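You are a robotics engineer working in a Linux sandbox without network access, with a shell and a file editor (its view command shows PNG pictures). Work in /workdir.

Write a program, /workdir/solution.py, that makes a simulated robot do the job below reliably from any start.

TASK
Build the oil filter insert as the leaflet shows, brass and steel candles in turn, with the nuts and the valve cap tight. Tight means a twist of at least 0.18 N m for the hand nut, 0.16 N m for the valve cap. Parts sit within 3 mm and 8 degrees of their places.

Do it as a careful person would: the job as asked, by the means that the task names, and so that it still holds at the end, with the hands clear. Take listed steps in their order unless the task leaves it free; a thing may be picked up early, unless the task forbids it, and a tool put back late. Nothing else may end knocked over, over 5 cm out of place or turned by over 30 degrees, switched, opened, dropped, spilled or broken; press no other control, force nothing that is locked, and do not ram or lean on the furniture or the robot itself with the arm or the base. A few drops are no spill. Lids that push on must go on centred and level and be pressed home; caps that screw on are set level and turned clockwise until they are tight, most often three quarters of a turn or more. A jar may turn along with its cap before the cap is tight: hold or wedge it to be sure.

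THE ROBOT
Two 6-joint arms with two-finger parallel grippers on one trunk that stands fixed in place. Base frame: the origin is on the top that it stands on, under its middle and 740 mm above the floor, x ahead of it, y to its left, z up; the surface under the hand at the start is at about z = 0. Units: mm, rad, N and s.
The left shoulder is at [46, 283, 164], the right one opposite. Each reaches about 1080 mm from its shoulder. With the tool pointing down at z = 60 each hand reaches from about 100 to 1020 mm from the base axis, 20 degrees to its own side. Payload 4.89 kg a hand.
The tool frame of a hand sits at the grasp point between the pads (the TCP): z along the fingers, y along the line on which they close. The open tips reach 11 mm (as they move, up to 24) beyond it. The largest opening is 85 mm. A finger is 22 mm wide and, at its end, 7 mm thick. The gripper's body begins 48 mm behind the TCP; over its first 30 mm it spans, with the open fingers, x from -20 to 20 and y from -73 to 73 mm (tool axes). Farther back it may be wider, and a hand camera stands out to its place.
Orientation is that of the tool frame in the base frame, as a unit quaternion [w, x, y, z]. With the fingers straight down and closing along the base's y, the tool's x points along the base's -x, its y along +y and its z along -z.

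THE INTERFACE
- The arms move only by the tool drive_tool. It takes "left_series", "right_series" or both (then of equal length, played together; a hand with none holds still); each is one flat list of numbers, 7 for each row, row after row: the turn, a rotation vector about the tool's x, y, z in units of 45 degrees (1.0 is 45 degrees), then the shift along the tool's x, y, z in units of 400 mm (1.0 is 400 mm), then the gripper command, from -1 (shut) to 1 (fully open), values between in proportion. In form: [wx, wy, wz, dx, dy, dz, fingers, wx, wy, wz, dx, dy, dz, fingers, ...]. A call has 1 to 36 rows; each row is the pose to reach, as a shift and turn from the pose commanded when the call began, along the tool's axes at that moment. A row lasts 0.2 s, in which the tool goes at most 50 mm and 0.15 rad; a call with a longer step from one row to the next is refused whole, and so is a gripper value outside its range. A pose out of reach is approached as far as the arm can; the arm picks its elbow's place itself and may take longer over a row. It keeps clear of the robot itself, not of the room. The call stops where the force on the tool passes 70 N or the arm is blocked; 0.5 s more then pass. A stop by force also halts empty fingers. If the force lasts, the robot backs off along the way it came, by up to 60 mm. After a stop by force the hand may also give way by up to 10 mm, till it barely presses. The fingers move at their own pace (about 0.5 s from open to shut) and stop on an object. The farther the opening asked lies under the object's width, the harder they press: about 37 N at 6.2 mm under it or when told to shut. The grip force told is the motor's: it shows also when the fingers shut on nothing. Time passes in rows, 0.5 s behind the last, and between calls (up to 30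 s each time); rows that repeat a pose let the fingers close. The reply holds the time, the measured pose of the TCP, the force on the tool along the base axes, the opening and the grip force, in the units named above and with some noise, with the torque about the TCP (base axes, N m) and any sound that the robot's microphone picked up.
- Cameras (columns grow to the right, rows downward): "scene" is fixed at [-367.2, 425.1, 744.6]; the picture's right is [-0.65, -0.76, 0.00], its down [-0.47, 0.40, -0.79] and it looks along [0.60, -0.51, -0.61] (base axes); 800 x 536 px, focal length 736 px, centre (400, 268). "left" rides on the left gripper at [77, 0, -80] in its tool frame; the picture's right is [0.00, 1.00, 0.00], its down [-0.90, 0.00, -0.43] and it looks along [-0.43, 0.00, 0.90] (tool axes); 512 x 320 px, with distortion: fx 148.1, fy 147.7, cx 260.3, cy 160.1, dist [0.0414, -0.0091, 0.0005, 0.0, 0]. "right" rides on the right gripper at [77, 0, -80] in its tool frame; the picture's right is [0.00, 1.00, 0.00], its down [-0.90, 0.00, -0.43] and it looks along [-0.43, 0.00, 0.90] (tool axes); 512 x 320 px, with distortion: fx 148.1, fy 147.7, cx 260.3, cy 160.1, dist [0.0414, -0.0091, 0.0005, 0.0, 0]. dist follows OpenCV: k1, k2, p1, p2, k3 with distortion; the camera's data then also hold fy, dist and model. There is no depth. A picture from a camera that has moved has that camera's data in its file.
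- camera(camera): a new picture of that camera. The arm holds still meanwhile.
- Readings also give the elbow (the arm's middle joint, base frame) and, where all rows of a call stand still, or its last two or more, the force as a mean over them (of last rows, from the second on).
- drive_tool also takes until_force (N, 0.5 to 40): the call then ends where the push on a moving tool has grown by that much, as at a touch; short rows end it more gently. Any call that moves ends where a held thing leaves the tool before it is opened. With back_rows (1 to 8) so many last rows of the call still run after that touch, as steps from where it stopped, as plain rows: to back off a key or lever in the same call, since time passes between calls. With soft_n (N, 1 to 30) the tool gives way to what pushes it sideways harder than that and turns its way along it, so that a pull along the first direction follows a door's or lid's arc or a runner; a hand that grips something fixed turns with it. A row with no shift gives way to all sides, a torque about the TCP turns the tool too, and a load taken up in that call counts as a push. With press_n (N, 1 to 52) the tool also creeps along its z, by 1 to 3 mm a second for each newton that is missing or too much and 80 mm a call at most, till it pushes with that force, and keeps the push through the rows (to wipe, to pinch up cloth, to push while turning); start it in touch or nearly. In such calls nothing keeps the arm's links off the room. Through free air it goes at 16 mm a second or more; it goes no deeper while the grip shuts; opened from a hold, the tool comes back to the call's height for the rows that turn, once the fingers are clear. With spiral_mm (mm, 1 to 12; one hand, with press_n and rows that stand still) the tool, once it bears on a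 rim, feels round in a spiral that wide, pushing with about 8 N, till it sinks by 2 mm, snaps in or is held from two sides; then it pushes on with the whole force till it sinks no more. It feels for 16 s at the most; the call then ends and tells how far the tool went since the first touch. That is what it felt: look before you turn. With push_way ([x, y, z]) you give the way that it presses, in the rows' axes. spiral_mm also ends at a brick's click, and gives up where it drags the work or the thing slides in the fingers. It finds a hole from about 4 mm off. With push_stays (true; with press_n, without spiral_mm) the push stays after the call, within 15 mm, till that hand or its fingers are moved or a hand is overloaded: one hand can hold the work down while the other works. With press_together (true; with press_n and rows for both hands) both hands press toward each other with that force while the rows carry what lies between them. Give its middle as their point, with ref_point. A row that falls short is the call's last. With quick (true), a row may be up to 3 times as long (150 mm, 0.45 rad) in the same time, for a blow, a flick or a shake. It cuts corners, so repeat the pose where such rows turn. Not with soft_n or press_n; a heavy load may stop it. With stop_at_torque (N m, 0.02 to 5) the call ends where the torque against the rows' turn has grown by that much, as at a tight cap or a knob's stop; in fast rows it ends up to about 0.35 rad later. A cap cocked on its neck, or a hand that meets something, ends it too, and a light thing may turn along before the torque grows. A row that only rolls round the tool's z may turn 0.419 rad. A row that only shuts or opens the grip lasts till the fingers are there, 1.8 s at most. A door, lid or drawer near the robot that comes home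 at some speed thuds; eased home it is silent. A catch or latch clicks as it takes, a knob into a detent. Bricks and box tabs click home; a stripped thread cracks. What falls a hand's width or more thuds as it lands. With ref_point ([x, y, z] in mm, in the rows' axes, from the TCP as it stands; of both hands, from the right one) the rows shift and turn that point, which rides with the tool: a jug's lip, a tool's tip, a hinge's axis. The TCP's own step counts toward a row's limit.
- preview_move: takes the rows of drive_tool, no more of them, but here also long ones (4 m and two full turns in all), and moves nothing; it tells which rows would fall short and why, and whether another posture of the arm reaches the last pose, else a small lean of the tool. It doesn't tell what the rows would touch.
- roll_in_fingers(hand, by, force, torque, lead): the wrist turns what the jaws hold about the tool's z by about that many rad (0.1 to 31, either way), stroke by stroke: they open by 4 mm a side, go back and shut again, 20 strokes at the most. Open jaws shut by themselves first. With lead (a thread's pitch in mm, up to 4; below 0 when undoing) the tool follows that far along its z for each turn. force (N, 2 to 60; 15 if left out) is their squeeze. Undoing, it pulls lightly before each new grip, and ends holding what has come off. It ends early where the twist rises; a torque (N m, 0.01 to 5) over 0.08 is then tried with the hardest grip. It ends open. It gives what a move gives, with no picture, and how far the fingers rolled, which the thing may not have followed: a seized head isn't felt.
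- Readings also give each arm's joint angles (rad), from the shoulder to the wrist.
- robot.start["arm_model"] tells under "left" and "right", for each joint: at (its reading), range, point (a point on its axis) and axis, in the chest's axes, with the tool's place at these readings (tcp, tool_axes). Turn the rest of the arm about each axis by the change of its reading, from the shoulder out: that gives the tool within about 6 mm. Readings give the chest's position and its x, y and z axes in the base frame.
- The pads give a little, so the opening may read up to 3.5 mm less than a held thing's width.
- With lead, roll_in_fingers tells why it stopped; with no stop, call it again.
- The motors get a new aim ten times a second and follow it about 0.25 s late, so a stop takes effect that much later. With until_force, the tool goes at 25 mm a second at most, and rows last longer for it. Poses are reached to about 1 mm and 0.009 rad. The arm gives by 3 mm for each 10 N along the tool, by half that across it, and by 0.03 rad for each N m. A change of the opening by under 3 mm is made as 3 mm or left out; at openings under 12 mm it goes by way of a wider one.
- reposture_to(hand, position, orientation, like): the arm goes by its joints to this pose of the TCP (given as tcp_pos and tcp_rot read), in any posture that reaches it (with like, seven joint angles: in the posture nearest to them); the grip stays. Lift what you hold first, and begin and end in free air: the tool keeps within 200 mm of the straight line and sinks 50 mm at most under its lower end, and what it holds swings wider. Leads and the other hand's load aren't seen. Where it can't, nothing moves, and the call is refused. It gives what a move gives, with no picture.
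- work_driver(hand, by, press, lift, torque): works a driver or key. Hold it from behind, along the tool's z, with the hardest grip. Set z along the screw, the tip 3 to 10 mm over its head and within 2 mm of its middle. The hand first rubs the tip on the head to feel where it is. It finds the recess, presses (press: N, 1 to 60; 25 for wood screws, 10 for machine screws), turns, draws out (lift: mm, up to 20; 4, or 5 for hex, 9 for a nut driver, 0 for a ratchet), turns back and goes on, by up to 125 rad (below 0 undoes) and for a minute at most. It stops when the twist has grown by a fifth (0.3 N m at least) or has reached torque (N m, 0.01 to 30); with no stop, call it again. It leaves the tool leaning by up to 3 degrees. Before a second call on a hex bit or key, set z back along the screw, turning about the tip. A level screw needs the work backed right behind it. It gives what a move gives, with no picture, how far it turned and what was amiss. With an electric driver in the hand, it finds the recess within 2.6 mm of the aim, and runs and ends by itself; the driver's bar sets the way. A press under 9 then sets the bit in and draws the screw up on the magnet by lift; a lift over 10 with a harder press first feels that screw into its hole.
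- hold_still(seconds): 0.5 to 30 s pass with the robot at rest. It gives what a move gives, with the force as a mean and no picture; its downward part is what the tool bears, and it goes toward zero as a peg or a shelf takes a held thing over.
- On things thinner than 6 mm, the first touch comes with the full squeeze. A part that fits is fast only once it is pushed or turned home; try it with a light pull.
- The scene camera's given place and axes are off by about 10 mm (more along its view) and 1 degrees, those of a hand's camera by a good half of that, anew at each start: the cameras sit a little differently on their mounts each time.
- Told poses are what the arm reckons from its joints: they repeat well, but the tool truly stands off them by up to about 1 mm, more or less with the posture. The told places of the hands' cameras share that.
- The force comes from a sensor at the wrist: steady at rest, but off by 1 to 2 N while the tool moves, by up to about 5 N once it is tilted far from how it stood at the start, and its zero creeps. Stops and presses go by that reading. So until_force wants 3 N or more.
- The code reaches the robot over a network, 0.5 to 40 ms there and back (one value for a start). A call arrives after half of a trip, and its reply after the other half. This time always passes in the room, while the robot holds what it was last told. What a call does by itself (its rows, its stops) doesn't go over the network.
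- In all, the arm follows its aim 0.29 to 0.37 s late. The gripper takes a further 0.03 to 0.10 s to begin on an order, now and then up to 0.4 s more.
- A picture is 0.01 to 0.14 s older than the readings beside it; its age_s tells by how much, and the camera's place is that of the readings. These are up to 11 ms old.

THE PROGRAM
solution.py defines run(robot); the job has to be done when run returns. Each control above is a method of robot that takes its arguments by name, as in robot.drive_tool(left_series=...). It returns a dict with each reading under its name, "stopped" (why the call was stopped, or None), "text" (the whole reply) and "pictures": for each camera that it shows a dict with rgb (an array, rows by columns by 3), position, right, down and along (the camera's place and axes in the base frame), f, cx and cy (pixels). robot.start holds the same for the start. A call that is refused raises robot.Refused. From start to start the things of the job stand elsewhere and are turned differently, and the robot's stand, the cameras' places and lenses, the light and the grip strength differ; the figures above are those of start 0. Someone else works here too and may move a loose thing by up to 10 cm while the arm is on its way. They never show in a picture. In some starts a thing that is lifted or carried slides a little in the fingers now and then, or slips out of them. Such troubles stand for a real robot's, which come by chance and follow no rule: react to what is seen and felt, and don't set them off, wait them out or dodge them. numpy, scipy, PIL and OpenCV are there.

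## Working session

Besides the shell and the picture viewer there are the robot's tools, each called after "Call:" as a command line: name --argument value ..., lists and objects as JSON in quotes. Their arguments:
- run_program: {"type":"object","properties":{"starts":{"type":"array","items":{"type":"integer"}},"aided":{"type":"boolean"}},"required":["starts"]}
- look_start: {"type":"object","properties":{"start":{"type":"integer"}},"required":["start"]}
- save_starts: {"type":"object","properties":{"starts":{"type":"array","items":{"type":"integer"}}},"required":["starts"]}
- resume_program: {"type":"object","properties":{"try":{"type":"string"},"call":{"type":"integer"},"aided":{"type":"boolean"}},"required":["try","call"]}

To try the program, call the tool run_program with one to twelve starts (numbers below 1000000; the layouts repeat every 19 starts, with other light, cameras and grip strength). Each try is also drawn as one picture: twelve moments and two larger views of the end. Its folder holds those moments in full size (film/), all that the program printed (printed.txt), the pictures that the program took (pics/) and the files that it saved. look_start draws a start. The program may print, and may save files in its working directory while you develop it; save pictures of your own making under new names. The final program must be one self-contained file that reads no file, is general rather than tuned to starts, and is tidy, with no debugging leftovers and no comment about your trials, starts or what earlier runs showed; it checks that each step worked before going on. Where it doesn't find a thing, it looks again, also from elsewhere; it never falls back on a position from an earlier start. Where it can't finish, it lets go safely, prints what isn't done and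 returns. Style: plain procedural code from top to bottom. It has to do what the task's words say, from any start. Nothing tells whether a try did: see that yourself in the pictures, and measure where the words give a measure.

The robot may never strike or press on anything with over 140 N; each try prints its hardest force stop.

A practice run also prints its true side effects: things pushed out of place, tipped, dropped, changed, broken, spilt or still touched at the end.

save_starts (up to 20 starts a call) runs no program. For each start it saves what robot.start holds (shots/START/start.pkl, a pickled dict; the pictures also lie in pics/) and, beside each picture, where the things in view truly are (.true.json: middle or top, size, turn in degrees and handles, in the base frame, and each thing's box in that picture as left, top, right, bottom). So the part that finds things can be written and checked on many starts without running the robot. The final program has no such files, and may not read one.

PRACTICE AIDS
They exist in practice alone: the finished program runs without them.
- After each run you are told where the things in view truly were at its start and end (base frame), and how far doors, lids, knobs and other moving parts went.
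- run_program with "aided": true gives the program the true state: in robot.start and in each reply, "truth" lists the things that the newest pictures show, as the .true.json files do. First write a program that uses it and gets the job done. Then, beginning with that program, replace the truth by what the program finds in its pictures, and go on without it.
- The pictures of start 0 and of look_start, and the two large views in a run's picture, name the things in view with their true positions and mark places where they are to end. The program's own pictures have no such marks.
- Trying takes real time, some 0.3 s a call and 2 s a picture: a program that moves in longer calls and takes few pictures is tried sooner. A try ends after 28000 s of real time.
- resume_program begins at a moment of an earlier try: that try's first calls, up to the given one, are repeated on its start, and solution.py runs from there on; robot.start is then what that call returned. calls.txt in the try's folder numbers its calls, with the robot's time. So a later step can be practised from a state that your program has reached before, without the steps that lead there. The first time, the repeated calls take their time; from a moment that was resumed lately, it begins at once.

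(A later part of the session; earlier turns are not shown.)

```bash
cd /workdir; cat src/80_place.py src/90_run.py dev/tail.py
```

```text
# ---------------------------------------------------------------- putting in place

def carrying_pose(place, z, yaw, way=None):
    """The tool's pose at about this yaw that rests the held part at this place and height: upright, or lying along a way."""
    held = job["held"]
    foot, own = part_pose(loose_part(held["kind"], place, z, way))
    axes = Rotation.align_vectors([own[:, 2]], [upright(yaw) @ held["axes"][:, 2]])[0].as_matrix() @ upright(yaw)
    return pose_of(foot - axes @ held["foot"], axes, yaw)


def foot_height(hand):
    return held_pose(tool_pose(hand))[0][2]


def lowered(hand, z):
    """The pose straight under the present one at which the held part's foot is at this height."""
    return raised(aim[hand]["pose"], tool_pose(hand)[0][2] - aim[hand]["pose"][2] + z - foot_height(hand))


def release(robot, hand):
    set_fingers(robot, hand, grip_width(job["held"]["kind"]) + 8)
    job["held"] = None
    rise(robot, hand)


def resting_options(hand):
    """Ways to put the held part on a free spot of the table: the part as it would rest, and the poses that it takes.

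    A part that is held across the fingers can only be laid down, so that the hand can then lean in and stand it up.
    """
    kind, across = job["held"]["kind"], job["held"]["axes"][0, 2]
    spots, others = make_grid((320, 0), (140, 400), 20).reshape(-1, 2), np.array(all_solids(hand))
    room = (np.linalg.norm(spots[:, None] - others[:, :2], axis=2) - others[:, 2]).min(1) - KINDS[kind]["radius"]
    score = np.minimum(room, 70) - abs(np.linalg.norm(spots - shoulder(hand), axis=1) - 400) / 6
    score -= np.linalg.norm(spots - aim[hand]["pose"][:2], axis=1) / 40
    for index in [index for index in np.argsort(-score) if room[index] > 25][:60]:
        spot = spots[index]
        for yaw in sorted(arm_yaw(hand, spot) + np.arange(-150, 151, 30), key=lambda yaw: abs(yaw - aim[hand]["pose"][3])):
            if abs(across) < 0.95:
                yield loose_part(kind, spot, 0.0), [carrying_pose(spot, 0, yaw)]
            elif room[index] > KINDS[kind]["height"] / 2 + 10:
                part = loose_part(kind, spot, 0.0, yaw + 180 * (across > 0))
                for raising in grasp_yaws(hand, part, RAISING):
                    yield part, [carrying_pose(spot, 0, yaw, part["way"]), grasp_pose(part, raising, RAISING)]


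def set_down(robot, hand):
    """Put the held part on the table where it is easy to take again. True if it is there.

    If no such spot can be reached, the part is lowered where it is till it touches, and let go.
    """
    hull, solids = gripper_points(grip_width(job["held"]["kind"]) + 12), all_solids(hand)
    roomy = ((part, poses) for part, poses in resting_options(hand)
             if all(270 < wrist_reach(hand, pose) < 800 and clearance(hand, pose, hull, solids) > 8 for pose in poses))
    for part, poses in islice(roomy, 60):
        if all(reachable(robot, hand, route(hand, pose)) for pose in poses):
            if move(robot, hand, *route(hand, raised(poses[0], 30))):
                move(robot, hand, raised(poses[0], -3), step=2, until_force=4)
            log("set down", part, poses[0], held_pose(tool_pose(hand))[0], holding(hand))
            if not holding(hand) or aim[hand]["pose"][2] > poses[0][2] + 25:
                return False
            job["loose"].append(part)
            release(robot, hand)
            return True
    log("NO SPOT")
    move(robot, hand, lowered(hand, -3), step=4, until_force=4)
    release(robot, hand)
    return False


def plate_yaw(near):
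    """The tool's yaw, nearest to the one given, at which the held plate's stud holes are over the studs."""
    hole = upright(0) @ job["held"]["axes"][:, 0]
    return near + (job["base"][2] - np.degrees(np.arctan2(hole[1], hole[0])) - near + 60) % 120 - 60


def plan_placing(robot, hand, kind, degrees):
    """The yaw with the most room for the hand at the part's seat; for a thread, one that leaves a long first turn."""
    place, shape, options = built_place(kind, degrees), KINDS[kind], []
    depth = shape.get("deep", shape["seat"])
    hull = gripper_points(grip_width(kind) + 8)
    solids = [solid for solid in all_solids(hand) if np.hypot(*(solid[:2] - place)) > 1]
    middle = arm_yaw(hand, place)
    yaws = middle + np.arange(-150, 151, 10)
    if kind == "plate":
        yaws = [yaw for yaw in plate_yaw(0) + np.arange(-480, 481, 120) if abs(yaw - middle) < 150]
    for yaw in yaws:
        gap = clearance(hand, carrying_pose(place, depth, yaw), hull, solids)
        facing = heading(yaw) @ (job["base"][:2] - place) / RING
        short = 9 * ("pitch" in shape and yaw < middle + 55)
        options.append((min(gap, 7) + 1.5 * facing - abs(yaw - aim[hand]["pose"][3]) / 200 - short, gap, yaw))
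    for _, gap, yaw in sorted(options, reverse=True):
        if gap > -2 and reachable(robot, hand, route(hand, carrying_pose(place, depth, yaw))):
            log("place", kind, degrees, round(yaw), "gap", round(gap, 1))
            return yaw
    return None


def bring_over(robot, hand, kind, degrees):
    """Carry the held part to just over its seat and line it up by sight. True if it got there."""
    mouth = KINDS[kind]["mouth"]
    for _ in range(2):
        yaw = plan_placing(robot, hand, kind, degrees)
        if yaw is None:
            log("NO PLACING")
            job["shunned"] = hand
            return False
        # The plate would hide the base, so it stops short of it for the look.
        aside = 105 * heading(yaw) * (kind == "plate")
        if not move(robot, hand, *route(hand, carrying_pose(built_place(kind, degrees) + aside, SAFE + 8, yaw))):
            return False
        view = look(robot, hand)
        if not measure_held(view):
            return False
        if refit_filter(view):
            break
        if not (find_filter(robot, hand) and holding(hand)):
            return False
    else:
        return False
    if kind == "plate":
        yaw = plate_yaw(yaw)
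        if not move(robot, hand, carrying_pose(built_place(kind, degrees), SAFE + 8, yaw)):
            return False
    if mouth < 100:
        if not move(robot, hand, carrying_pose(built_place(kind, degrees), mouth + 24, yaw), step=25):
            return False
        view = look(robot, hand)
        if not (measure_held(view) and refit_filter(view)):
            return False
    return move(robot, hand, carrying_pose(built_place(kind, degrees), mouth + 4, yaw), step=6, until_force=8)


def insert(robot, hand, kind):
    """Push the held part down into its seat, feeling for the way in if it catches. True if it went all the way."""
    shape = KINDS[kind]
    depth = shape.get("deep", shape["seat"])
    log("  off", held_pose(tool_pose(hand))[0])
    move(robot, hand, lowered(hand, max(depth - 2, shape["mouth"] - 16)), step=1.5, until_force=12)
    log("  first", held_pose(tool_pose(hand))[0], now[hand + "_wrist_force"])
    if holding(hand) and foot_height(hand) > max(depth + 2.5, shape["mouth"] - 12):
        now.update(robot.drive_tool(**rows_for(hand, [aim[hand]["pose"]] * 3), press_n=8, spiral_mm=4))
        adopt_readings(hand)
        log("  SPIRAL", now["stopped"], held_pose(tool_pose(hand))[0], now[hand + "_wrist_force"], now["clock"])
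    if holding(hand) and foot_height(hand) > depth + 1.5:
        move(robot, hand, lowered(hand, depth - 2), step=4, until_force=10)
        log("  second", held_pose(tool_pose(hand))[0], now[hand + "_wrist_force"])
    return holding(hand) and foot_height(hand) < depth + 2.5


# ---------------------------------------------------------------- screwing on

def twist(hand):
    """How far the wrist's last joint is turned clockwise from the middle of its range, in rad."""
    return -SIDE[hand] * now[hand + "_joint angles"][6]


def roll(robot, hand, angle, step, sink, **options):
    """Turn the hand clockwise about its own axis, in steps of at most so many rad, while it sinks by so many mm.

    Gives the angle that it turned and whether the twist stopped it.
    """
    count, start = int(np.clip(np.ceil(max(abs(angle) / step, abs(sink) / 0.5)), 1, 36)), twist(hand)
    rows = [[0, 0, share * angle / (np.pi / 4), 0, 0, share * np.clip(sink, -18, 18) / 400, aim[hand]["width"] / 42.6 - 1]
            for share in np.arange(1, count + 1) / count]
    now.update(robot.drive_tool(**{hand + "_series": np.ravel(rows).tolist()}, **options))
    adopt_readings(hand)
    log("   roll %.2f" % angle, "twist %.2f" % twist(hand), tool_pose(hand)[0], now[hand + "_wrist_force"], now[hand + "_moment"][2], now[hand + "_width"], now[hand + "_finger_force"], now["stopped"])
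    return twist(hand) - start, "torque" in (now["stopped"] or "")


def seated_pose(kind, degrees, yaw):
    """The pose at which the fingers hold a part that is home."""
    return grasp_pose(loose_part(kind, built_place(kind, degrees), KINDS[kind]["seat"]), yaw, 0)


def regrip(robot, hand, kind, degrees, start):
    """Let go of a nut or the cap, turn the wrist back to this twist and grip again. True if the fingers found it."""
    set_fingers(robot, hand, grip_width(kind) + 10)
    roll(robot, hand, start - twist(hand), 0.41, aim[hand]["pose"][2] - seated_pose(kind, degrees, 0)[2] - 1.5)
    return abs(set_fingers(robot, hand, 0) - grip_width(kind)) < 2


def tighten(robot, hand, kind):
    """Turn in small steps till the wrist has twice held well over the twist that counts as tight. True if it is tight.

    A weak grip slips round before that; the most that it has held then has to do.
    """
    twists = [0.0, 0.0]
    while len(twists) < 22 and sorted(twists)[-2] < KINDS[kind]["tight"] + 0.09:
        roll(robot, hand, 0.08, 0.04, 0)
        twists.append(now[hand + "_moment"][2])
    log("  tighten", np.array(twists), now[hand + "_finger_force"])
    return sorted(twists)[-2] > KINDS[kind]["tight"] + 0.02


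def run_down(robot, hand, kind, degrees, to_go):
    """Run a nut or the cap down its thread stroke by stroke, by about so many rad, and tighten it. True if it is tight.

    Where it jams more than a turn too soon, it is backed off by a stroke and tried again.
    """
    lead = KINDS[kind]["pitch"] * 5.8 / (2 * np.pi)
    for _ in range(14):
        if not regrip(robot, hand, kind, degrees, -2.9):
            return False
        turned, stopped = roll(robot, hand, 5.8, 0.41, lead, stop_at_torque=0.15)
        to_go -= turned
        if stopped and to_go > 2 * np.pi:
            log("JAMMED", to_go)
            if regrip(robot, hand, kind, degrees, 2.9):
                to_go = min(to_go - roll(robot, hand, -5.8, 0.41, -lead, stop_at_torque=0.5)[0], 2 * np.pi * KINDS[kind]["turns"])
        elif stopped and regrip(robot, hand, kind, degrees, min(twist(hand) - 0.3, 1.0)) and tighten(robot, hand, kind):
            return True
    return False


def screw_on(robot, hand, kind, degrees):
    """Start a nut or the cap on its thread under a light push and run it down. True if it is tight."""
    turned = roll(robot, hand, 2.9 - twist(hand), 0.3, 0, press_n=6, stop_at_torque=0.15)[0]
    return run_down(robot, hand, kind, degrees, 2 * np.pi * KINDS[kind]["turns"] - turned)


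def retighten(robot, kind, degrees):
    """Come down on a nut or the cap that is already on and tighten it once more. True if it is tight."""
    for _ in range(4):
        hand, place = job["hand"], built_place(kind, degrees)
        yaw = arm_yaw(hand, place) + 60
        aim[hand]["width"] = grip_width(kind) + 12
        way = route(hand, at_height(seated_pose(kind, degrees, yaw), SAFE + 30))
        if not (reachable(robot, hand, way) and move(robot, hand, *way)):
            take_turn(robot, OTHER[hand])
        elif not refit_filter(look(robot, hand)):
            find_filter(robot, hand)
        else:
            tight = (move(robot, hand, seated_pose(kind, degrees, yaw), step=5, until_force=8)
                     and abs(set_fingers(robot, hand, 0) - grip_width(kind)) < 2
                     and (tighten(robot, hand, kind) or run_down(robot, hand, kind, degrees, 0)))
            set_fingers(robot, hand, grip_width(kind) + 10)
            rise(robot, hand)
            if tight:
                return True
    return False


# ---------------------------------------------------------------- one part from the table to its place

def fetch(robot, kind):
    """Get a part of this kind into the fingers, upright and straight from above. True if the working hand then holds it."""
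    for _ in range(3):
        if job["held"] is None:
            if not any(part["kind"] == kind for part in job["loose"]):
                search_table(robot)
            if not pick(robot, kind):
                return False
        if not job["held"]["leans"]:
            return True
        if not set_down(robot, job["hand"]):
            return False
    return False


def seen_at(view, kind, degrees, height):
    """How well the view shows this part at its place in the filter, with its foot at this height."""
    spot = np.r_[built_place(kind, degrees), height]
    support = fit([view], lambda at, view: part_outline(kind, at, np.eye(3), view), spot, (2, 2, 0.5), (2, 1.5, 1.2), screens())[1]
    log("  seated", kind, spot, support)
    return support


def is_home(robot, view, kind, degrees, inserted):
    """Find out where the part has gone, from a view with the fingers empty. True if it is in its place."""
    shape, place = KINDS[kind], view["tool"][0][:2]
    if np.linalg.norm(place - built_place(kind, degrees)) < 10:
        if inserted or "pitch" not in shape:
            # The poppet sinks out of sight in the plate's neck.
            if kind == "poppet" and inserted or seen_at(view, kind, degrees, shape["seat"]) > (0.35 if inserted else 0.55):
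                return True
            inserted = inserted or kind == "poppet"
        elif seen_at(view, kind, degrees, shape["deep"]) > 0.45:
            job["loose"].append(loose_part(kind, built_place(kind, degrees), shape["deep"]))
            return False
    log("DROPPED" if not inserted else "UNSEATED")
    look_again(robot, place)
    return inserted and kind in missing()


def fit_part(robot, kind, degrees):
    """Fetch a part and put it in its place, trying again where that fails. True if it is home."""
    threaded = "pitch" in KINDS[kind]
    for _ in range(10):
        inserted = fetch(robot, kind) and bring_over(robot, job["hand"], kind, degrees) and insert(robot, job["hand"], kind)
        hand = job["hand"]
        tight = inserted and threaded and screw_on(robot, hand, kind, degrees)
        if not inserted and holding(hand):
            log("PLACE FAILED", now[hand + "_width"], tool_pose(hand)[0])
            rise(robot, hand)
            set_down(robot, hand)
        if inserted or job["held"] and not holding(hand):
            release(robot, hand)
            view = look(robot, hand)
            if is_home(robot, view, kind, degrees, inserted):
                job["built"].append((kind, degrees))
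                job["shunned"] = None
                refit_filter(view)
                return not threaded or tight or retighten(robot, kind, degrees)
    return False

# ---------------------------------------------------------------- the job

def begin(robot):
    now.update(robot.start)
    for hand in SIDE:
        aim[hand] = {"width": 85.2}
        adopt_readings(hand)
    for hand in sorted(SIDE, key=lambda hand: aim[hand]["pose"][1] * SIDE[hand]):
        park(robot, hand)
    return survey(robot)


def build(robot):
    """Take the leaflet's steps in their order. Gives what went wrong, or None."""
    for kind, degrees in STEPS[len(job["built"]):]:
        checkpoint()
        if not fit_part(robot, kind, degrees):
            return "a %s could not be fitted" % kind
        # Each nut draws the plate down a little and so eases the others.
        if (kind, degrees) == ("nut", 240) and not all([retighten(robot, "nut", nut) for nut in (0, 120, 240)]):
            return "a nut could not be tightened"
    return None


def finish(robot, trouble):
    """Put down what is still held, take the hands away and tell how the job stands."""
    if job["held"] is not None and not set_down(robot, job["hand"]):
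        release(robot, job["hand"])
    if job["hand"]:
        park(robot, job["hand"])
    if trouble:
        print("Not done: %s. Not in place: %s." % (trouble, ", ".join(kind for kind, _ in STEPS[len(job["built"]):]) or "nothing"))
    else:
        print("The filter insert is built; its nuts and cap are tight.")


def run(robot):
    try:
        trouble = build(robot) if begin(robot) else "the filter base was not found"
    except robot.Refused as refusal:
        log("CRASH", refusal)
        trouble = "a move was refused (%s)" % refusal
    finish(robot, trouble)


# ======== development only
import pickle, time, os, traceback
np.set_printoptions(precision=2, suppress=True, linewidth=200)
DEV = {"calls": 0, "t0": time.time(), "file": None}
def log(*a):
    if a[0] == "   roll 0.08": return
    if DEV["file"] is None: DEV["file"] = open("log.txt", "w")
    print("[%d]" % DEV["calls"], *[("%.2f" % x if isinstance(x, (float, np.floating)) else x) for x in a], file=DEV["file"], flush=True)
def checkpoint(tag=None):
    name = "cp%s.pkl" % (tag or len(job["built"]))
    pickle.dump((DEV["calls"], {k: v for k, v in now.items() if k != "pictures"}, aim, (camera_gaps, camera_casts), job, calibration), open(name, "wb"))
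    log("== checkpoint", name, "clock", now.get("clock"), "real %.0f" % (time.time() - DEV["t0"]))
class Counted:
    def __init__(s, r): s.r = r; s.start = r.start; s.Refused = r.Refused
    def __getattr__(s, n):
        def f(**k):
            DEV["calls"] += 1
            r = getattr(s.r, n)(**k)
            if n == "preview_move" and "fall short" in r["text"]: log("  preview:", r["text"][:230].replace("\n", " "))
            if n == "camera": DEV["raw"] = r["pictures"][k["camera"]]["rgb"]
            extra = {a: b for a, b in r.items() if not a.startswith(("left_", "right_", "chest", "right ", "left ")) and a not in ("stopped", "text", "clock", "pictures")}
            extra = {a: b for a, b in extra.items() if a not in ("taken", "every row is in reach", "head pan, tilt") and not a.startswith(("row","stopped in"))}
            if extra: log("EXTRA", extra)
            return r
        return f
_look = look
def look(robot, hand):
    v = _look(robot, hand)
    pickle.dump(({**{k: x for k, x in v.items() if k not in ("tone", "free", "rgb")}, "raw": DEV["raw"]}, DEV["calls"], job, calibration), open("v%04d.pkl" % DEV["calls"], "wb"))
    return v
def restore(path):
    c, n, a, m, j, cal = pickle.load(open(path, "rb"))
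    DEV["calls"] = c; now.update(n); aim.update(a); camera_gaps.update(m[0]); camera_casts.update(m[1]); job.update(j); calibration.update(cal)
    for p in job["loose"]: p.setdefault("way", None)
_run = run
def run(robot):
    try: _run(Counted(robot))
    except Exception: log("CRASH", traceback.format_exc()); raise
    log("end clock", now.get("clock"), "real %.0f" % (time.time() - DEV["t0"]))
    checkpoint("end")
def resumed(robot, path):
    robot = Counted(robot); restore(path)
    try: finish(robot, build(robot))
    except Exception: log("CRASH", traceback.format_exc()); raise
    checkpoint("end")
```

```bash
cd /workdir; cat src/50_motion.py src/60_survey.py src/30_base.py
```

```text
# ---------------------------------------------------------------- moving
# A pose is x, y, z of the TCP, then yaw, pitch and roll; with no pitch and roll the fingers point straight down.

def pose_at(place, z, yaw, pitch=0.0, roll=0.0):
    return np.array([place[0], place[1], z, yaw, pitch, roll], float)


def pose_axes(pose):
    return upright(pose[3]) @ Rotation.from_rotvec([pose[5], pose[4], 0], degrees=True).as_matrix()


def pose_of(place, axes, near_yaw):
    """The pose with this place and these axes whose yaw is nearest to the one given."""
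    down = np.array([0, 0, -1.0])
    level = Rotation.align_vectors([down], [axes[:, 2]])[0].as_matrix() @ axes
    yaw = near_yaw + (np.degrees(np.arctan2(-level[1, 0], -level[0, 0])) - near_yaw + 180) % 360 - 180
    roll, pitch, _ = Rotation.from_matrix(upright(yaw).T @ axes).as_rotvec(degrees=True)
    return np.r_[place, yaw, pitch, roll]


def shoulder(hand):
    return np.array([60.0, 420.0 * SIDE[hand]])


def arm_yaw(hand, place):
    """The yaw at which the last joint is in the middle of its range, with the hand over this place."""
    dx, dy = place[:2] - shoulder(hand)
    return np.degrees(np.arctan2(dy, dx) + SIDE[hand] * np.arcsin(min(1.0, 133 / np.hypot(dx, dy))))


def adopt_readings(hand):
    """Take the measured pose as the commanded one, as the robot does after a stop."""
    place, axes = tool_pose(hand)
    joints = now[hand + "_joint angles"]
    aim[hand].update(place=place, axes=axes, pose=pose_of(place, axes, SIDE[hand] * np.degrees(joints[6] - joints[0])))


def rows_for(hand, poses):
    rows, turn = [], np.zeros(3)
    for pose in poses:
        # Past half a turn, the rotation vector keeps growing instead of flipping over.
        short = Rotation.from_matrix(aim[hand]["axes"].T @ pose_axes(pose)).as_rotvec()
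        turn = min(short, short * (1 - 2 * np.pi / max(np.linalg.norm(short), 1e-6)),
                   key=lambda option: np.linalg.norm(option - turn))
        shift = aim[hand]["axes"].T @ (pose[:3] - aim[hand]["place"]) / 400
        rows += [*turn / (np.pi / 4), *shift, aim[hand]["width"] / 42.6 - 1]
    return {hand + "_series": [float(value) for value in rows]}


def between(start, waypoints, step, turn):
    """Poses along the waypoints, at most so many mm and degrees apart."""
    poses = []
    for end in waypoints:
        count = int(np.ceil(max(np.linalg.norm((end - start)[:3]) / step, np.linalg.norm((end - start)[3:]) / turn, 0.5)))
        poses += [start + (end - start) * (k + 1) / count for k in range(count)]
        start = end
    return poses


def move(robot, hand, *waypoints, step=42.0, **options):
    """Drive a hand through the waypoints. True if it got there with nothing stopping it."""
    poses = between(aim[hand]["pose"], waypoints, step, 7.5)
    poses.append(poses[-1])
    while poses:
        count = 36
        while abs(np.array(poses[:count])[:, 3] - aim[hand]["pose"][3]).max() > 170:
            count -= 1
        batch, poses = poses[:count], poses[count:]
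        reply = robot.drive_tool(**rows_for(hand, batch), **options)
        now.update(reply)
        end = batch[-1]
        place, axes = tool_pose(hand)
        error = Rotation.from_matrix(pose_axes(end).T @ axes).as_rotvec()
        if reply["stopped"] or np.linalg.norm(place - end[:3]) > 6 or np.linalg.norm(error) > 0.04:
            log("stop", hand, end, place, reply["stopped"], now[hand + "_wrist_force"])
            adopt_readings(hand)
            return False
        # The arm lands a little off its aim each time; the readings slowly correct the belief about that aim.
        trust = 0.3 if np.linalg.norm(end[:3] - aim[hand]["pose"][:3]) > 10 and not poses and not options else 0.0
        aim[hand].update(pose=end, place=end[:3] + trust * (place - end[:3]),
                         axes=pose_axes(end) @ Rotation.from_rotvec(trust * error).as_matrix())
    return True


def raised(pose, by):
    return pose + (0, 0, by, 0, 0, 0)


def set_fingers(robot, hand, width):
    """Open or shut the fingers on the spot; gives the opening that they came to."""
    aim[hand]["width"] = float(np.clip(width, 0, 85.2))
    now.update(robot.drive_tool(**{hand + "_series": [0, 0, 0, 0, 0, 0, aim[hand]["width"] / 42.6 - 1]}))
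    return now[hand + "_width"]


def hang(hand):
    """How far the fingers, or what they hold, may reach under the TCP."""
    return max(25.0, np.linalg.norm(job["held"]["foot"])) + 8 if job["held"] and hand == job["hand"] else 25.0


def at_height(pose, z):
    """The pose at this height on the way down to a pose: straight over it, or back along the hand's lean beside a column."""
    beside = min(np.linalg.norm(pose[:2] - shoulder(hand)) for hand in SIDE) < 190
    return np.r_[pose[:2] - beside * (z - pose[2]) * pose_axes(pose)[:2, 2], z, pose[3:]]


def route(hand, pose, extra=0.0):
    """Waypoints to a pose by way of a height that clears the work and stays under the parked hand."""
    start = aim[hand]["pose"]
    first, last = (at_height(end, np.clip(end[2], SAFE + hang(hand) + extra, 300)) for end in (start, pose))
    # The hand crosses over and turns well in front of the leaflet, and swings round the arm's own column.
    near, far = (np.r_[min(end[0], 520), end[1:]] for end in (first, last))
    way = [first, near, far, last, pose]
    line = far[:2] - near[:2]
    share = np.clip((shoulder(hand) - near[:2]) @ line / max(line @ line, 1), 0, 1)
    middle = near + share * (far - near)
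    away = middle[:2] - shoulder(hand)
    if 0 < share < 1 and np.linalg.norm(away) < 300:
        middle[:2] = shoulder(hand) + away * 300 / np.linalg.norm(away)
        way.insert(2, middle)
    return [point for k, point in enumerate(way) if np.abs(point - ([start] + way)[k]).max() > 0.01] or [pose]


def reachable(robot, hand, waypoints):
    """Whether the arm can follow the waypoints, and keeps off the room and the other arm with all that it carries."""
    hull, solids = gripper_points(aim[hand]["width"]), robot_solids(hand)
    if job["held"] and hand == job["hand"]:
        hull = np.vstack([hull, circle(job["held"]["foot"], KINDS[job["held"]["kind"]]["radius"], 24, job["held"]["axes"])[:, :3]])
    if any(clearance(hand, pose, hull, solids) < -1 for pose in between(waypoints[0], waypoints, 30, 15)[1:]):
        log("  no room on the way", hand, waypoints[-1])
        return False
    try:
        poses = between(aim[hand]["pose"], waypoints, 150, 30)
        return "fall short" not in robot.preview_move(**rows_for(hand, poses))["text"]
    except robot.Refused:
        return False


def rise(robot, hand):
    """Go up out of the work, slowly at first."""
    start, top = aim[hand]["pose"], SAFE + hang(hand) + 5
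    if top > start[2]:
        move(robot, hand, at_height(start, min(start[2] + 25, top)), step=10)
        move(robot, hand, at_height(start, top))


def park_pose(hand):
    """High over the table, with the upper arm upright and its housing turned away from the work."""
    return pose_at((411, 222 * SIDE[hand]), 620, 0)


def park(robot, hand):
    return any(move(robot, hand, *route(hand, park_pose(hand), extra)) for extra in (35, 100))


def take_turn(robot, hand):
    """Make this the working hand; the other one gets out of its way."""
    if job["hand"] not in (None, hand):
        park(robot, job["hand"])
    job["hand"] = hand


def look(robot, hand):
    return make_view(hand, robot.camera(camera=hand)["pictures"][hand], now[hand + "_width"])


# ---------------------------------------------------------------- what stands in the way

def built_place(kind, degrees):
    return job["base"][:2] if degrees is None else on_ring(job["base"], degrees)


def filter_solids():
    """The base and what is built on it, as upright cylinders (x, y, radius, foot, top)."""
    solids = [(*job["base"][:2], RIM - 1, 0, DECK - 1)]
    solids += [(*on_ring(job["base"], degrees), 4, DECK, STUD_TOP - 1) for degrees in (0, 120, 240)]
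    for kind, degrees in job["built"]:
        place, seat = built_place(kind, degrees), KINDS[kind]["seat"]
        solids.append((*place, KINDS[kind]["radius"] - 0.5, seat, seat + KINDS[kind]["face"] - 1))
        if kind == "plate" or "candle" in kind:
            solids.append((*place, 12 if kind == "plate" else 3, seat, seat + KINDS[kind]["height"] - 1))
    return solids


def held_pose(tool):
    """The held part's foot and axes in the base frame."""
    return tool[0] + tool[1] @ job["held"]["foot"], tool[1] @ job["held"]["axes"]


def held_solids(view):
    if job["held"] is None:
        return []
    shape, foot = KINDS[job["held"]["kind"]], held_pose(view["tool"])[0]
    return [(*foot[:2], shape["radius"] + 1.5, foot[2], foot[2] + shape["face"])]


def part_solids(part):
    shape, rest = KINDS[part["kind"]], part["rest"]
    if part["way"] is None:
        return [(*part["place"], shape["radius"], rest, rest + shape["face"]),
                (*part["place"], 14 if part["kind"] == "plate" else 4, rest, rest + shape["height"])]
    foot, axes = part_pose(part)
    return [(*(foot + along * axes[:, 2])[:2], shape["radius"] + 1, rest, rest + 2 * shape["radius"])
            for along in np.arange(5, shape["height"], 7)]


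def loose_solids(but=None):
    return [solid for part in job["loose"] if part is not but for solid in part_solids(part)]


def robot_solids(hand):
    """The camera mast, both columns, and the shoulder and upper arm of the arm that is parked while this hand works."""
    other = OTHER[hand]
    inward = heading(arm_yaw(other, park_pose(other)) - 90 * SIDE[other])
    return [(0, 0, 50, 0, 70), (45, 0, 35, 0, 115), (-20, 0, 30, 0, 600),
            (*shoulder(hand), 88, 0, 40), (*shoulder(other), 88, 0, 40), (*shoulder(hand), 62, 0, 230),
            *[(*(shoulder(other) + offset * inward), 62, 0, 650) for offset in (0, 80, 155)]]


def all_solids(hand, but=None):
    return filter_solids() + loose_solids(but) + job["rack"] + robot_solids(hand)


def gripper_points(width):
    """Points about 7 mm apart all over the gripper, its camera and the wrist, in the tool frame."""
    bodies, points = gripper_boxes(width), []
    for x, y, z in (((45, 105), (-25, 25), (-66, -110)), ((-38, 38), (-55, 55), (-70, -130)), ((-40, 40), (-40, 40), (-130, -230))):
        bodies.append(np.array([(a, b, c) for c in z for b in y for a in x]))
    for body in bodies:
        corners = body.reshape(2, 2, 2, 3)
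        shares = [np.linspace(0, 1, 2 + int(np.linalg.norm(np.diff(corners, axis=k), axis=3).max() / 7)) for k in range(3)]
        block = np.einsum("ia,jb,kc,ijkd->abcd", *[np.array([1 - share, share]) for share in shares], corners)
        skin = np.ones(block.shape[:3], bool)
        skin[1:-1, 1:-1, 1:-1] = False
        points.append(block[skin])
    return np.vstack(points)


def arm_balls(hand, pose):
    """The elbow and the two ends of the wrist at this pose, as balls (x, y, z, radius)."""
    back = -pose_axes(pose)[:, 2]
    wrist = pose[:3] + 242 * back
    yaw = arm_yaw(hand, wrist)
    ahead, left = np.r_[heading(yaw), 0], np.r_[heading(yaw + 90), 0]
    link = np.cross(left, back) / np.linalg.norm(np.cross(left, back))
    root = np.r_[shoulder(hand), 164]
    out, up = (wrist - 100 * link - root) @ ahead, (wrist - 100 * link - root)[2]
    span = np.hypot(out, up)
    slope = np.arctan2(up, out) + np.arccos(np.clip((425 ** 2 + span ** 2 - 392 ** 2) / (2 * 425 * span), -1, 1))
    elbow = root + 425 * (np.cos(slope) * ahead + (0, 0, np.sin(slope))) - 27 * SIDE[hand] * left
    return np.array([(*elbow, 57), (*(root + out * ahead + (0, 0, up) + 13 * SIDE[hand] * left), 43), (*(wrist + 10 * link), 42)])


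def room_gaps(points):
    """How far each point is from the wall on the right and its two ribs, the post behind the table, and the leaflet."""
    x, y, z = points.T
    ribs = [np.hypot(np.maximum(abs(x - at) - 28, 0), np.maximum(y - job["edge"], 0)) for at in (-246, 515)]
    foot, yaw, half = job["leaflet"]
    behind, aside = ((points[:, :2] - foot) @ heading(yaw + turn) for turn in (0, 90))
    leaflet = np.max([abs(aside) - half, 0.47 * z - 0.88 * behind, z - 270], 0)
    return np.min([y - job["edge"] + 68, *ribs, 668 - x, leaflet], 0)


def clearance(hand, pose, hull, solids):
    """The least gap between the arm with this hull, at this pose and on the way down to it, and the things round it."""
    balls = np.vstack([np.insert(pose[:3] + hull @ pose_axes(pose).T, 3, 0, axis=1), arm_balls(hand, pose)])
    x, y, z, size = balls.T
    gap = min((z - size)[np.r_[hull[:, 2] < -40, [True] * 3]].min() - 4, (room_gaps(balls[:, :3]) - size).min() - 5)
    for at_x, at_y, radius, _, top in solids:
        gap = min(gap, (np.maximum(np.sqrt((x - at_x) ** 2 + (y - at_y) ** 2) - radius, z - top) - size).min())
    return gap


def map_room(views):
    """Find the table's right edge, where the wall begins, and the foot of the leaflet, which is 420 mm wide."""
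    grid = make_grid((480, -150), (280, 650), 4.0)
    table = level_maps(views, grid, 0.0)["blue"]
    ys = grid[0, :, 1]
    job["edge"] = min(NEAR_EDGE, max(ys[(table[grid[:, 0, 0] < 460].mean(0) < 0.15) & (ys < -400)], default=ys[0]) + 4)
    spots, sightings = make_grid((0, 0), (40, 248), 4.0), []
    for yaw in range(-8, 9):
        behind, aside = spots @ heading(yaw), abs(spots @ heading(yaw + 90))
        pattern = (abs(behind) < 30) * (aside < 240) * np.where((behind > 0) & (aside < 210), -1, 1)
        score = cv2.filter2D(table, -1, pattern.astype(np.float32)) * (abs(grid[..., 0] - 540) < 90)
        sightings.append((*best_cell(score, grid), yaw))
    foot, _, yaw = max(sightings, key=lambda sighting: sighting[1])
    job["leaflet"] = (foot, yaw, 212)
    log("room", job["edge"], job["leaflet"])


def map_rack():
    """The rack is a rail under the washers with a cross foot at each end."""
    places = np.array([part["place"] for part in job["loose"] if part["rest"] == KINDS["washer"]["rest"]])
    if len(places) == 3:
        middle = places.mean(0)
        along = np.linalg.svd(places - middle)[2][0]
        across = along[::-1] * (-1, 1)
        spots = [middle + k * along for k in range(-84, 85, 6)]
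        spots += [middle + end * along + k * across for end in (-88, 88) for k in range(-24, 25, 8)]
        job["rack"] = [(*spot, 6.5, 0, 14) for spot in spots]

# ---------------------------------------------------------------- looking over the table

def look_from(robot, hand, poses):
    """Views from those of the poses that the hand can reach."""
    take_turn(robot, hand)
    views = []
    for pose in poses:
        way = route(hand, pose)
        if reachable(robot, hand, way) and move(robot, hand, *way):
            views.append(look(robot, hand))
    return views


def sweep(robot, hand, z):
    """Views of this hand's half of the table."""
    stops = ((340, 400, 90), (520, 420, 0), (520, 190, 0), (470, -20, -50), (320, 20, -60), (200, 120, -80), (290, 210, 20))
    return look_from(robot, hand, [pose_at((x, y * SIDE[hand]), z, yaw * SIDE[hand]) for x, y, yaw in stops])


def stand_for(hand, spot, least):
    """The place nearest to a spot that is in front of the leaflet and at least so far from the arm's column."""
    away = np.minimum(spot, (520, 900)) - shoulder(hand)
    return shoulder(hand) + away * np.clip(np.linalg.norm(away), least, 720) / np.linalg.norm(away)


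def circle_round(robot, hand, middle, lift):
    """Views of a spot from four sides, or from as near to that as the arm can stand."""
    views = []
    for least in (280, 400):
        stand = stand_for(hand, middle, least)
        yaws = arm_yaw(hand, stand) + np.array([-135, -45, 45, 135])
        if aim[hand]["pose"][3] > yaws.mean():
            yaws = yaws[::-1]
        if len(views) < 3:
            views += look_from(robot, hand, [pose_at(stand, SAFE + hang(hand) + lift, yaw) for yaw in yaws])
    return views


def missing():
    """How many parts of each kind are neither built, held nor known to stand somewhere."""
    known = [part["kind"] for part in job["loose"] + [job["held"]] if part] + [kind for kind, _ in job["built"]]
    return {kind: shape["count"] - known.count(kind) for kind, shape in KINDS.items() if shape["count"] > known.count(kind)}


def forget(part):
    job["loose"] = [other for other in job["loose"] if other is not part]


def take_stock(views, middle, half):
    """Forget the parts in a window of the table that the views no longer show there, and find the missing ones."""
    for part in list(job["loose"]):
        if (abs(part["place"] - middle) <= half).all():
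            seen, support = fit_loose(nearest_views(views, part["place"]), part, filter_solids() + loose_solids(part))
            if support < 0.35 or np.linalg.norm(seen["place"] - part["place"]) > 4:
                log("GONE", part, seen["place"], support)
                forget(part)
    job["loose"] += detect(views, middle, half, missing(), filter_solids()[:1] + loose_solids())
    log("stock: missing", missing())
    map_rack()


def look_again(robot, middle):
    """Take stock of what stands round a spot."""
    hand = min(SIDE, key=lambda hand: abs(np.linalg.norm(middle - shoulder(hand)) - 420) + 150 * (hand != job["hand"]))
    views = circle_round(robot, hand, middle, 30) or circle_round(robot, OTHER[hand], middle, 30)
    if views:
        take_stock(views, middle, 135)


def search_table(robot):
    """Take stock of the whole table, from another height than the last time."""
    job["sweeps"] += 1
    hands, z = sorted(SIDE, key=lambda hand: hand != job["hand"]), (215, 180, 250)[job["sweeps"] % 3]
    views = [view for hand in hands for view in sweep(robot, hand, z)]
    if views:
        take_stock(views, *TABLE)


def calibrate_on_base(robot, hand, views):
    """Find the base, starting from this hand's views, and calibrate its camera on it. Gives the close views, or none."""
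    for attempt in range(3):
        views = sweep(robot, hand, 220 + 40 * attempt) if attempt else views
        rough = spot_base(views, (320, 0), (230, 400))[0][:2]
        stand = stand_for(hand, rough, 300 + 60 * attempt)
        stops = [(0, 0, 165, 120), (0, 0, 165, 0), (0, 0, 165, -120), (60, 70, 245, -60), (0, -70, 245, 60)]
        close = look_from(robot, hand, [pose_at(stand + (dx, dy), z, arm_yaw(hand, stand) + turn * SIDE[hand])
                                        for dx, dy, z, turn in stops])
        pose, support = calibrate(close, rough) if len(close) > 3 else (None, 0)
        log("calibrated", hand, pose, support, calibration[hand])
        if support > 0.5:
            job["base"] = pose
            return close
        calibration[hand] = np.zeros(6)
    return []


def survey(robot):
    """Map the room, calibrate both cameras and find every part. False if the base isn't found."""
    sweeps = {hand: sweep(robot, hand, 215) for hand in SIDE}
    views = sweeps["left"] + sweeps["right"]
    map_room(views)
    for hand in ("right", "left"):
        close = calibrate_on_base(robot, hand, sweeps[hand])
        if not close:
            return False
        views += close
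    map_room(views)
    take_stock(views, *TABLE)
    return True


def has_plate():
    return ("plate", None) in job["built"]


def filter_outline(pose, view):
    """The edges of the filter as it is built so far that tell where it stands."""
    if has_plate():
        line = plate_outline(np.r_[pose[:2], KINDS["plate"]["seat"]], spun(pose[2]))[0]
        line = np.vstack([line] + [circle(np.r_[on_ring(pose, degrees), STUD_TOP], 2.85, 20) for degrees in (0, 120, 240)])
    else:
        line = base_outline(pose)[0]
    return line, np.ones(len(line))


def screens():
    """The base and all else that may hide an edge of the filter, a little wider than they are."""
    return [(x, y, radius + 1.5, foot, top) for x, y, radius, foot, top in filter_solids()] + loose_solids()


def fit_filter(views, reaches=(3, 2, 1.5, 1.2)):
    """The filter's pose in the views, starting from where it is thought to be, and the support of its outline."""
    return fit(views, filter_outline, job["base"], (3, 3, 3), reaches, screens()[1:] + held_solids(views[-1]))


def refit_filter(view):
    """Bring the filter's pose up to date from a view. False if it isn't where it was."""
    pose, support = fit_filter([view])
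    log("  filter", pose - job["base"], support)
    if support > 0.45:
        job["base"] = pose
    return support > 0.45


def find_filter(robot, hand):
    """Look for the filter round where it last stood."""
    last = job["base"]
    for lift in (30, 110):
        views = circle_round(robot, hand, last[:2], lift)
        if not views:
            continue
        grid = make_grid(last[:2], 220, 1.5)
        maps = level_maps(views, grid, KINDS["plate"]["seat"] + PLATE if has_plate() else DECK)
        place = best_cell(ring_score(maps, RIM) + (not has_plate()) * band_mean(maps, "green", 0, RIM), grid)[0]
        fits = []
        for turn in range(-56, 57, 8):
            job["base"] = np.r_[place, last[2] + turn]
            fits.append(fit_filter(views, (4, 3, 2, 1.5)))
        job["base"], support = max(fits, key=lambda found: found[1])
        log("FILTER found", job["base"], support, "was", last)
        if support > 0.5:
            return True
        job["base"] = last
    return False

# ---------------------------------------------------------------- the base and the cameras' calibration

def on_ring(pose, degrees):
    """The place on the ring of studs and sockets that lies so far round from the first stud."""
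    return pose[:2] + RING * heading(pose[2] + degrees)


def base_outline(pose, view=None):
    """The base's rim, socket rims and stud tops; pose is x, y and the yaw of a stud."""
    rings = [circle(np.r_[pose[:2], DECK], RIM, 100), circle(np.r_[pose[:2], DECK], 13.4, 24)]
    for degrees in range(0, 360, 40):
        if degrees % 120:
            rings.append(circle(np.r_[on_ring(pose, degrees), DECK], 11.25, 24))
        else:
            rings.append(circle(np.r_[on_ring(pose, degrees), STUD_TOP], 2.85, 14))
    line = np.vstack(rings)
    return line, np.ones(len(line))


def pattern_yaw(score, grid, middle, radius, places):
    """The yaw, from 0 to 120, at which holes at these angles on a ring round the middle score best."""
    yaws = np.arange(0, 120, 1.0)
    spots = middle + radius * np.moveaxis(heading(yaws[:, None] + places), 0, -1)
    cells = (spots - grid[0, 0]) / (grid[1, 0, 0] - grid[0, 0, 0])
    return yaws, sample(score, cells[..., ::-1]).mean(1)


def spot_base(views, middle, half):
    """The empty base's pose within a window of the table, and how well it fits."""
    grid = make_grid(middle, np.add(half, RIM + 5), 1.5)
    maps = level_maps(views, grid, DECK)
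    place, _ = best_cell(ring_score(maps, RIM) + 2 * band_mean(maps, "green", 0, RIM), grid)
    yaws, score = pattern_yaw(ring_score(maps, 11.25), grid, place, RING, np.array([40, 80, 160, 200, 280, 320]))
    return fit(views, base_outline, np.r_[place, yaws[np.argmax(score)]], (9, 9, 9), (4, 3, 2, 1.5))


def calibrate(views, rough):
    """Find a hand camera's true mounting from views of the base at several yaws and heights."""
    hand = views[0]["hand"]

    def outline(numbers, view):
        view["trial"] = numbers[3:]
        return base_outline(numbers[:3])

    singles = [spot_base([view], rough, 40)[0] for view in views]
    for pose in singles:
        pose[2] = singles[0][2] + (pose[2] - singles[0][2] + 60) % 120 - 60
    spots = [project(view, base_outline(pose)[0][:, :3]) for view, pose in zip(views, singles)]

    def misses(numbers):
        gaps = [project(view, outline(numbers, view)[0][:, :3]) - spot for view, spot in zip(views, spots)]
        return np.r_[np.ravel(gaps), numbers[3:] * (1, 1, 1, 6, 6, 6)]

    numbers = least_squares(misses, np.r_[np.median(singles, 0), calibration[hand]], loss="soft_l1").x
    numbers, support = fit(views, outline, numbers, (9, 9, 9, 9, 9, 9, 2, 2, 2), (4, 3, 2, 2, 1.5, 1.2, 1.2))
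    calibration[hand] = numbers[3:]
    for view in views:
        del view["trial"]
    return numbers[:3], support
```

```bash
cd /workdir; cat dev/rv.py dev/looks.py dev/x.py dev/lg.sh dev/sum.sh; ls runs; ls runs/027_start56 | head -30; du -sh runs
```

```text
import sys,pickle,glob,re,os; sys.path.insert(0,'/workdir')
import numpy as np, cv2, solution as S
from PIL import Image
np.set_printoptions(precision=2,suppress=True,linewidth=170)
up=lambda a,k:cv2.resize(np.ascontiguousarray(a),None,fx=k,fy=k,interpolation=cv2.INTER_CUBIC)
LAST={}
def load(run,n,state=True):
    """view number n (call number) of a run; also restores job/calibration as they were when it was taken"""
    d=glob.glob(f'/workdir/runs/{run}*')[0]
    v,c,job,cal=pickle.load(open(f'{d}/v{n:04d}.pkl','rb'))
    if 'raw' not in v:
        ns=sorted(int(os.path.basename(p)[1:5]) for p in glob.glob(d+'/v*.pkl'))
        ps=[p for p in sorted(glob.glob(d+'/pics/*.png')) if not os.path.basename(p).startswith('000_')]
        v['raw']=np.array(Image.open(ps[ns.index(n)]).convert('RGB'))
    rgb=v['raw'].astype(np.float32)
    if state: S.job.update(job); S.calibration.update(cal)
    for p in S.job['loose']: p.setdefault('rest',S.KINDS[p['kind']]['rest']); p.setdefault('way',None)
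    if LAST.get('run')!=run:
        LAST['run']=run
        for h in S.SIDE: S.camera_casts[h].clear()
        for p in sorted(glob.glob(d+'/v*.pkl'))[:19]:
            w=pickle.load(open(p,'rb'))[0]
            if 'raw' in w: S.mask_gripper(w,(320,512)); S.develop(w,w['raw'].astype(np.float32))
    S.mask_gripper(v,(320,512)); S.develop(v,rgb)
    return v
def crop(v,box,k,lines=(),gamma=0.7):
    x0,y0,x1,y1=box
    im=up((255*(v['raw'][y0:y1,x0:x1]/255.)**gamma).astype(np.uint8),k)
    for pts,col in lines:
        for p in S.project(v,pts[:,:3]):
            if np.isfinite(p).all(): cv2.circle(im,(int(round((p[0]-x0+.5)*k-.5)),int(round((p[1]-y0+.5)*k-.5))),1,col,-1)
    return im
def save(ims,name='/tmp/o.png',cols=99):
    rows=[np.hstack(ims[i:i+cols]+[np.zeros_like(ims[0])]*(0 if len(ims)<=cols else max(0,i+cols-len(ims)))) for i in range(0,len(ims),cols)]
    Image.fromarray(np.vstack(rows)).save(name)
"""collect the approach looks of the runs: (run, kind, call far, call close, place at the close look, way, rest)"""
import sys; sys.path.insert(0,'/workdir/dev')
from rv import *
def approaches(pattern='02[157]_*'):
    for d in sorted(glob.glob('/workdir/runs/'+pattern)):
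        run=os.path.basename(d); cur=None
        for l in open(d+'/log.txt'):
            m=re.match(r'\[(\d+)\] grasp (.*?) \[(.*?)\] (\S+) (left|right) \[(.*?)\]',l)
            if m: cur=dict(run=run,kind=m[2],place=np.array(m[3].split(),float),way=None if m[4]=='None' else float(m[4]),grasp=np.array(m[6].split(),float),calls=[],sup=[])
            m=re.match(r'\[(\d+)\] +seen \[(.*?)\] (\S+) (\S+)',l)
            if m and cur:
                cur['calls'].append(int(m[1])); cur['sup'].append(float(m[4])); cur['start']=cur.get('start',cur['place']); cur['place']=cur['place']+np.array(m[2].split(),float)
                if len(cur['calls'])==2: yield cur; cur=None
def helds(pattern='02[157]_*'):
    for d in sorted(glob.glob('/workdir/runs/'+pattern)):
        for m in re.finditer(r'\[(\d+)\] +held (.*?) \[.*?\] (\S+) (\w+) \[.*?\] (\S+)',open(d+'/log.txt').read()):
            yield os.path.basename(d),int(m[1]),m[2],float(m[3]),m[4],float(m[5])
def run(robot):
    robot = Counted(robot); restore("/workdir/runs/025_start32/cp0.pkl")
    global log
    say = log; log = lambda *a: None
    for kind, place in (("poppet", (161.4, 400.2)), ("washer", (150.5, 420.0)), ("washer", (125, 340.0))):
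        part = loose_part(kind, np.array(place), 0.0)
        for hand in ("right", "left"):
            take_turn(robot, hand)
            aim[hand]["width"] = grip_width(kind) + 10
            for pitch in (35, 45, 55, 65):
                for slant in (0, 1):
                    line = ""
                    for yaw in range(-90, 61, 15):
                        pose = grasp_pose(part, yaw, pitch)
                        top = at_height(pose, 175); top[:2] -= slant * pose_axes(pose)[:2, 2] * (175 - pose[2])
                        way = route(hand, top) + [pose]
                        poses = between(aim[hand]["pose"], way[:-1], 150, 30) + between(top, [pose], 25, 30)
                        t = robot.preview_move(**rows_for(hand, poses))["text"]
                        c = "  ok" if "fall short" not in t else "%3d%s" % (len(poses) - int(t.split("(row ")[1].split(":")[0]), "B" if "robot's body" in t[:150] else "O" if "other arm" in t[:150] else "R")
                        line += " " + c
                    say(kind, place, hand, pitch, slant, line)
#!/bin/bash
# dev/lg.sh RUN [from-call] : compact log
sed -e 's/stopped in row \([0-9]*\) (\(left\|right\) hand): /r\1 /; s/; the commanded pose[^[]*/ /; s/the force on the tool changed by as much as was asked/TOUCH/; s/it sank and bears again, or is held from two sides/SANK/; s/  */ /g' $(ls -d /workdir/runs/$1 /workdir/runs/$1_* 2>/dev/null | head -1)/log.txt | grep -vE "EXTRA \{'(stops so far|taken|every row|head pan|row|stopped in)" | awk -v n=${2:-0} -v m=${3:-99999} '{k=substr($1,2)+0} k>=n && k<=m' | cut -c1-${W:-200}
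#!/bin/bash
# dev/sum.sh RUN : trouble lines of all starts of a run
for d in /workdir/runs/$1_start*; do b=$(basename $d); echo "--- $b: $(grep -c 'checkpoint cp[0-9]' $d/log.txt) steps, $(tail -2 $d/log.txt | head -1 | cut -c1-60)"; /workdir/dev/lg.sh $b | grep -E "FAILED|NO PLACING|GONE|FILTER|CRASH|DROPPED|SLID|FALLEN|UNSEATED|missing \{'|EXTRA \{'(s|h)" | sed -e 's/^\(\[[0-9]*\] found\).*missing/\1 ... missing/' | cut -c1-${W:-130} | head -${N:-8}; done
002_start1
003_start0
004_start0
005_start0
006_start0
007_start0
008_start0
008_start1
008_start2
008_start3
008_start4
008_start5
008_start6
008_start7
008_start8
008_start9
009_start0
021_start20
021_start25
021_start26
021_start27
021_start28
021_start29
021_start30
021_start31
021_start32
025_start20
025_start23
025_start27
025_start29
025_start32
025_start33
025_start34
025_start35
025_start36
025_start37
026_start32
027_start38
027_start40
027_start41
027_start43
027_start44
027_start45
027_start47
027_start48
027_start51
027_start56
calls.txt
cp0.pkl
cp1.pkl
cp10.pkl
cp11.pkl
cp12.pkl
cp13.pkl
cp14.pkl
cp15.pkl
cp16.pkl
cp17.pkl
cp18.pkl
cp19.pkl
cp2.pkl
cp3.pkl
cp4.pkl
cp5.pkl
cp6.pkl
cp7.pkl
cp8.pkl
cp9.pkl
cpend.pkl
film
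film.png
log.txt
pics
printed.txt
solution.py
v0005.pkl
v0008.pkl
3.3G	runs
```

```bash
cd /workdir; W=190 dev/lg.sh 027_start48 395 520 | grep -v "preview" | head -70
```

```text
[400] found washer [ 349.4 -126.49] 0.00 None 0.57
[400] stock: missing {}
[401] grasp washer [ 349.4 -126.49] None right [136.58 0. 0. ] 34.00 score 14.09 refused 0
[403] seen [ 5.58 -0.91] None 0.40
[405] seen [ 0.41 -2.14] None 0.41
[407] shut 21.60 31.50 [ 0.33 0. 24.9 ]
[409] place washer 240 133 gap 4.00
[411] held washer [ 0.36 0.01 1.04 -0. 0.1 0. ] 0.33 other [ 0.09 0.06 2.3 -0.02 -2.66 0. ] 0.34
[411] filter [ 0.37 -0.28 -0.42] 0.72
[412] off [ 207.28 -168.62 130.96]
[413] first [ 206.81 -167.43 112.26] [-4.5, 3.3, 3.0]
[414] stop right [ 207.02 -168.36 131.44 132.53 -0.35 0.02] [ 206.6 -167.3 137.7] r3 TOUCH [-0.9, 0.0, -0.4]
[414] second [ 206.86 -167.51 111.76] [-0.9, 0.0, -0.4]
[414] PLACE FAILED 21.30 [ 206.6 -167.3 137.7]
[419] stop right [ 339.56 -139.69 22.94 145.37 -0.35 0.02] [ 339.8 -139.6 31.5] r15 TOUCH [-0.6, 0.2, -0.1]
[419] set down {'kind': 'washer', 'place': array([ 340., -140.]), 'rest': 0.0, 'way': None} [ 339.56 -139.69 25.94 145.37 -0.35 0.02] [ 340.25 -139.86 5.56] True
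[423] grasp washer [ 340. -140.] None right [85.37 0. 0. ] 34.00 score 13.29 refused 0
[425] seen [-1.48 0.69] None 0.24
[427] seen [-0.72 -1.52] None 0.27
[427] PICK FAILED False 34.40
[442] found washer [ 343.1 -143.57] 0.00 None 0.69
[442] stock: missing {}
[443] grasp washer [ 343.1 -143.57] None right [-65.32 15. 0. ] 34.00 score 11.11 refused 0
[445] seen [-0.95 -0.13] None 0.62
[447] seen [1.45 0.47] None 0.50
[449] PICK FAILED True 0.00
[464] found washer [ 341.81 -142.85] 0.00 None 0.65
[464] stock: missing {}
[465] grasp washer [ 341.81 -142.85] None right [54.86 15. 0. ] 34.00 score 11.10 refused 0
[467] seen [-0.33 0.04] None 0.74
[469] seen [0.12 0.1 ] None 0.50
[471] PICK FAILED True 0.00
[486] found washer [ 340.96 -142.54] 0.00 None 0.66
[486] stock: missing {}
[487] grasp washer [ 340.96 -142.54] None right [-125.04 -15. 0. ] 34.00 score 10.90 refused 0
[489] seen [5.4 0.04] None 0.36
[491] seen [0.78 0.35] None 0.26
[491] PICK FAILED False 33.90
[506] found washer [ 340.94 -142.57] 0.00 None 0.71
[506] stock: missing {}
[507] grasp washer [ 340.94 -142.57] None right [154.95 -15. 0. ] 34.00 score 11.10 refused 0
[509] seen [-0.14 0.38] None 0.73
[511] seen [-0.14 -0.2 ] None 0.80
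[513] PICK FAILED True 0.00
```

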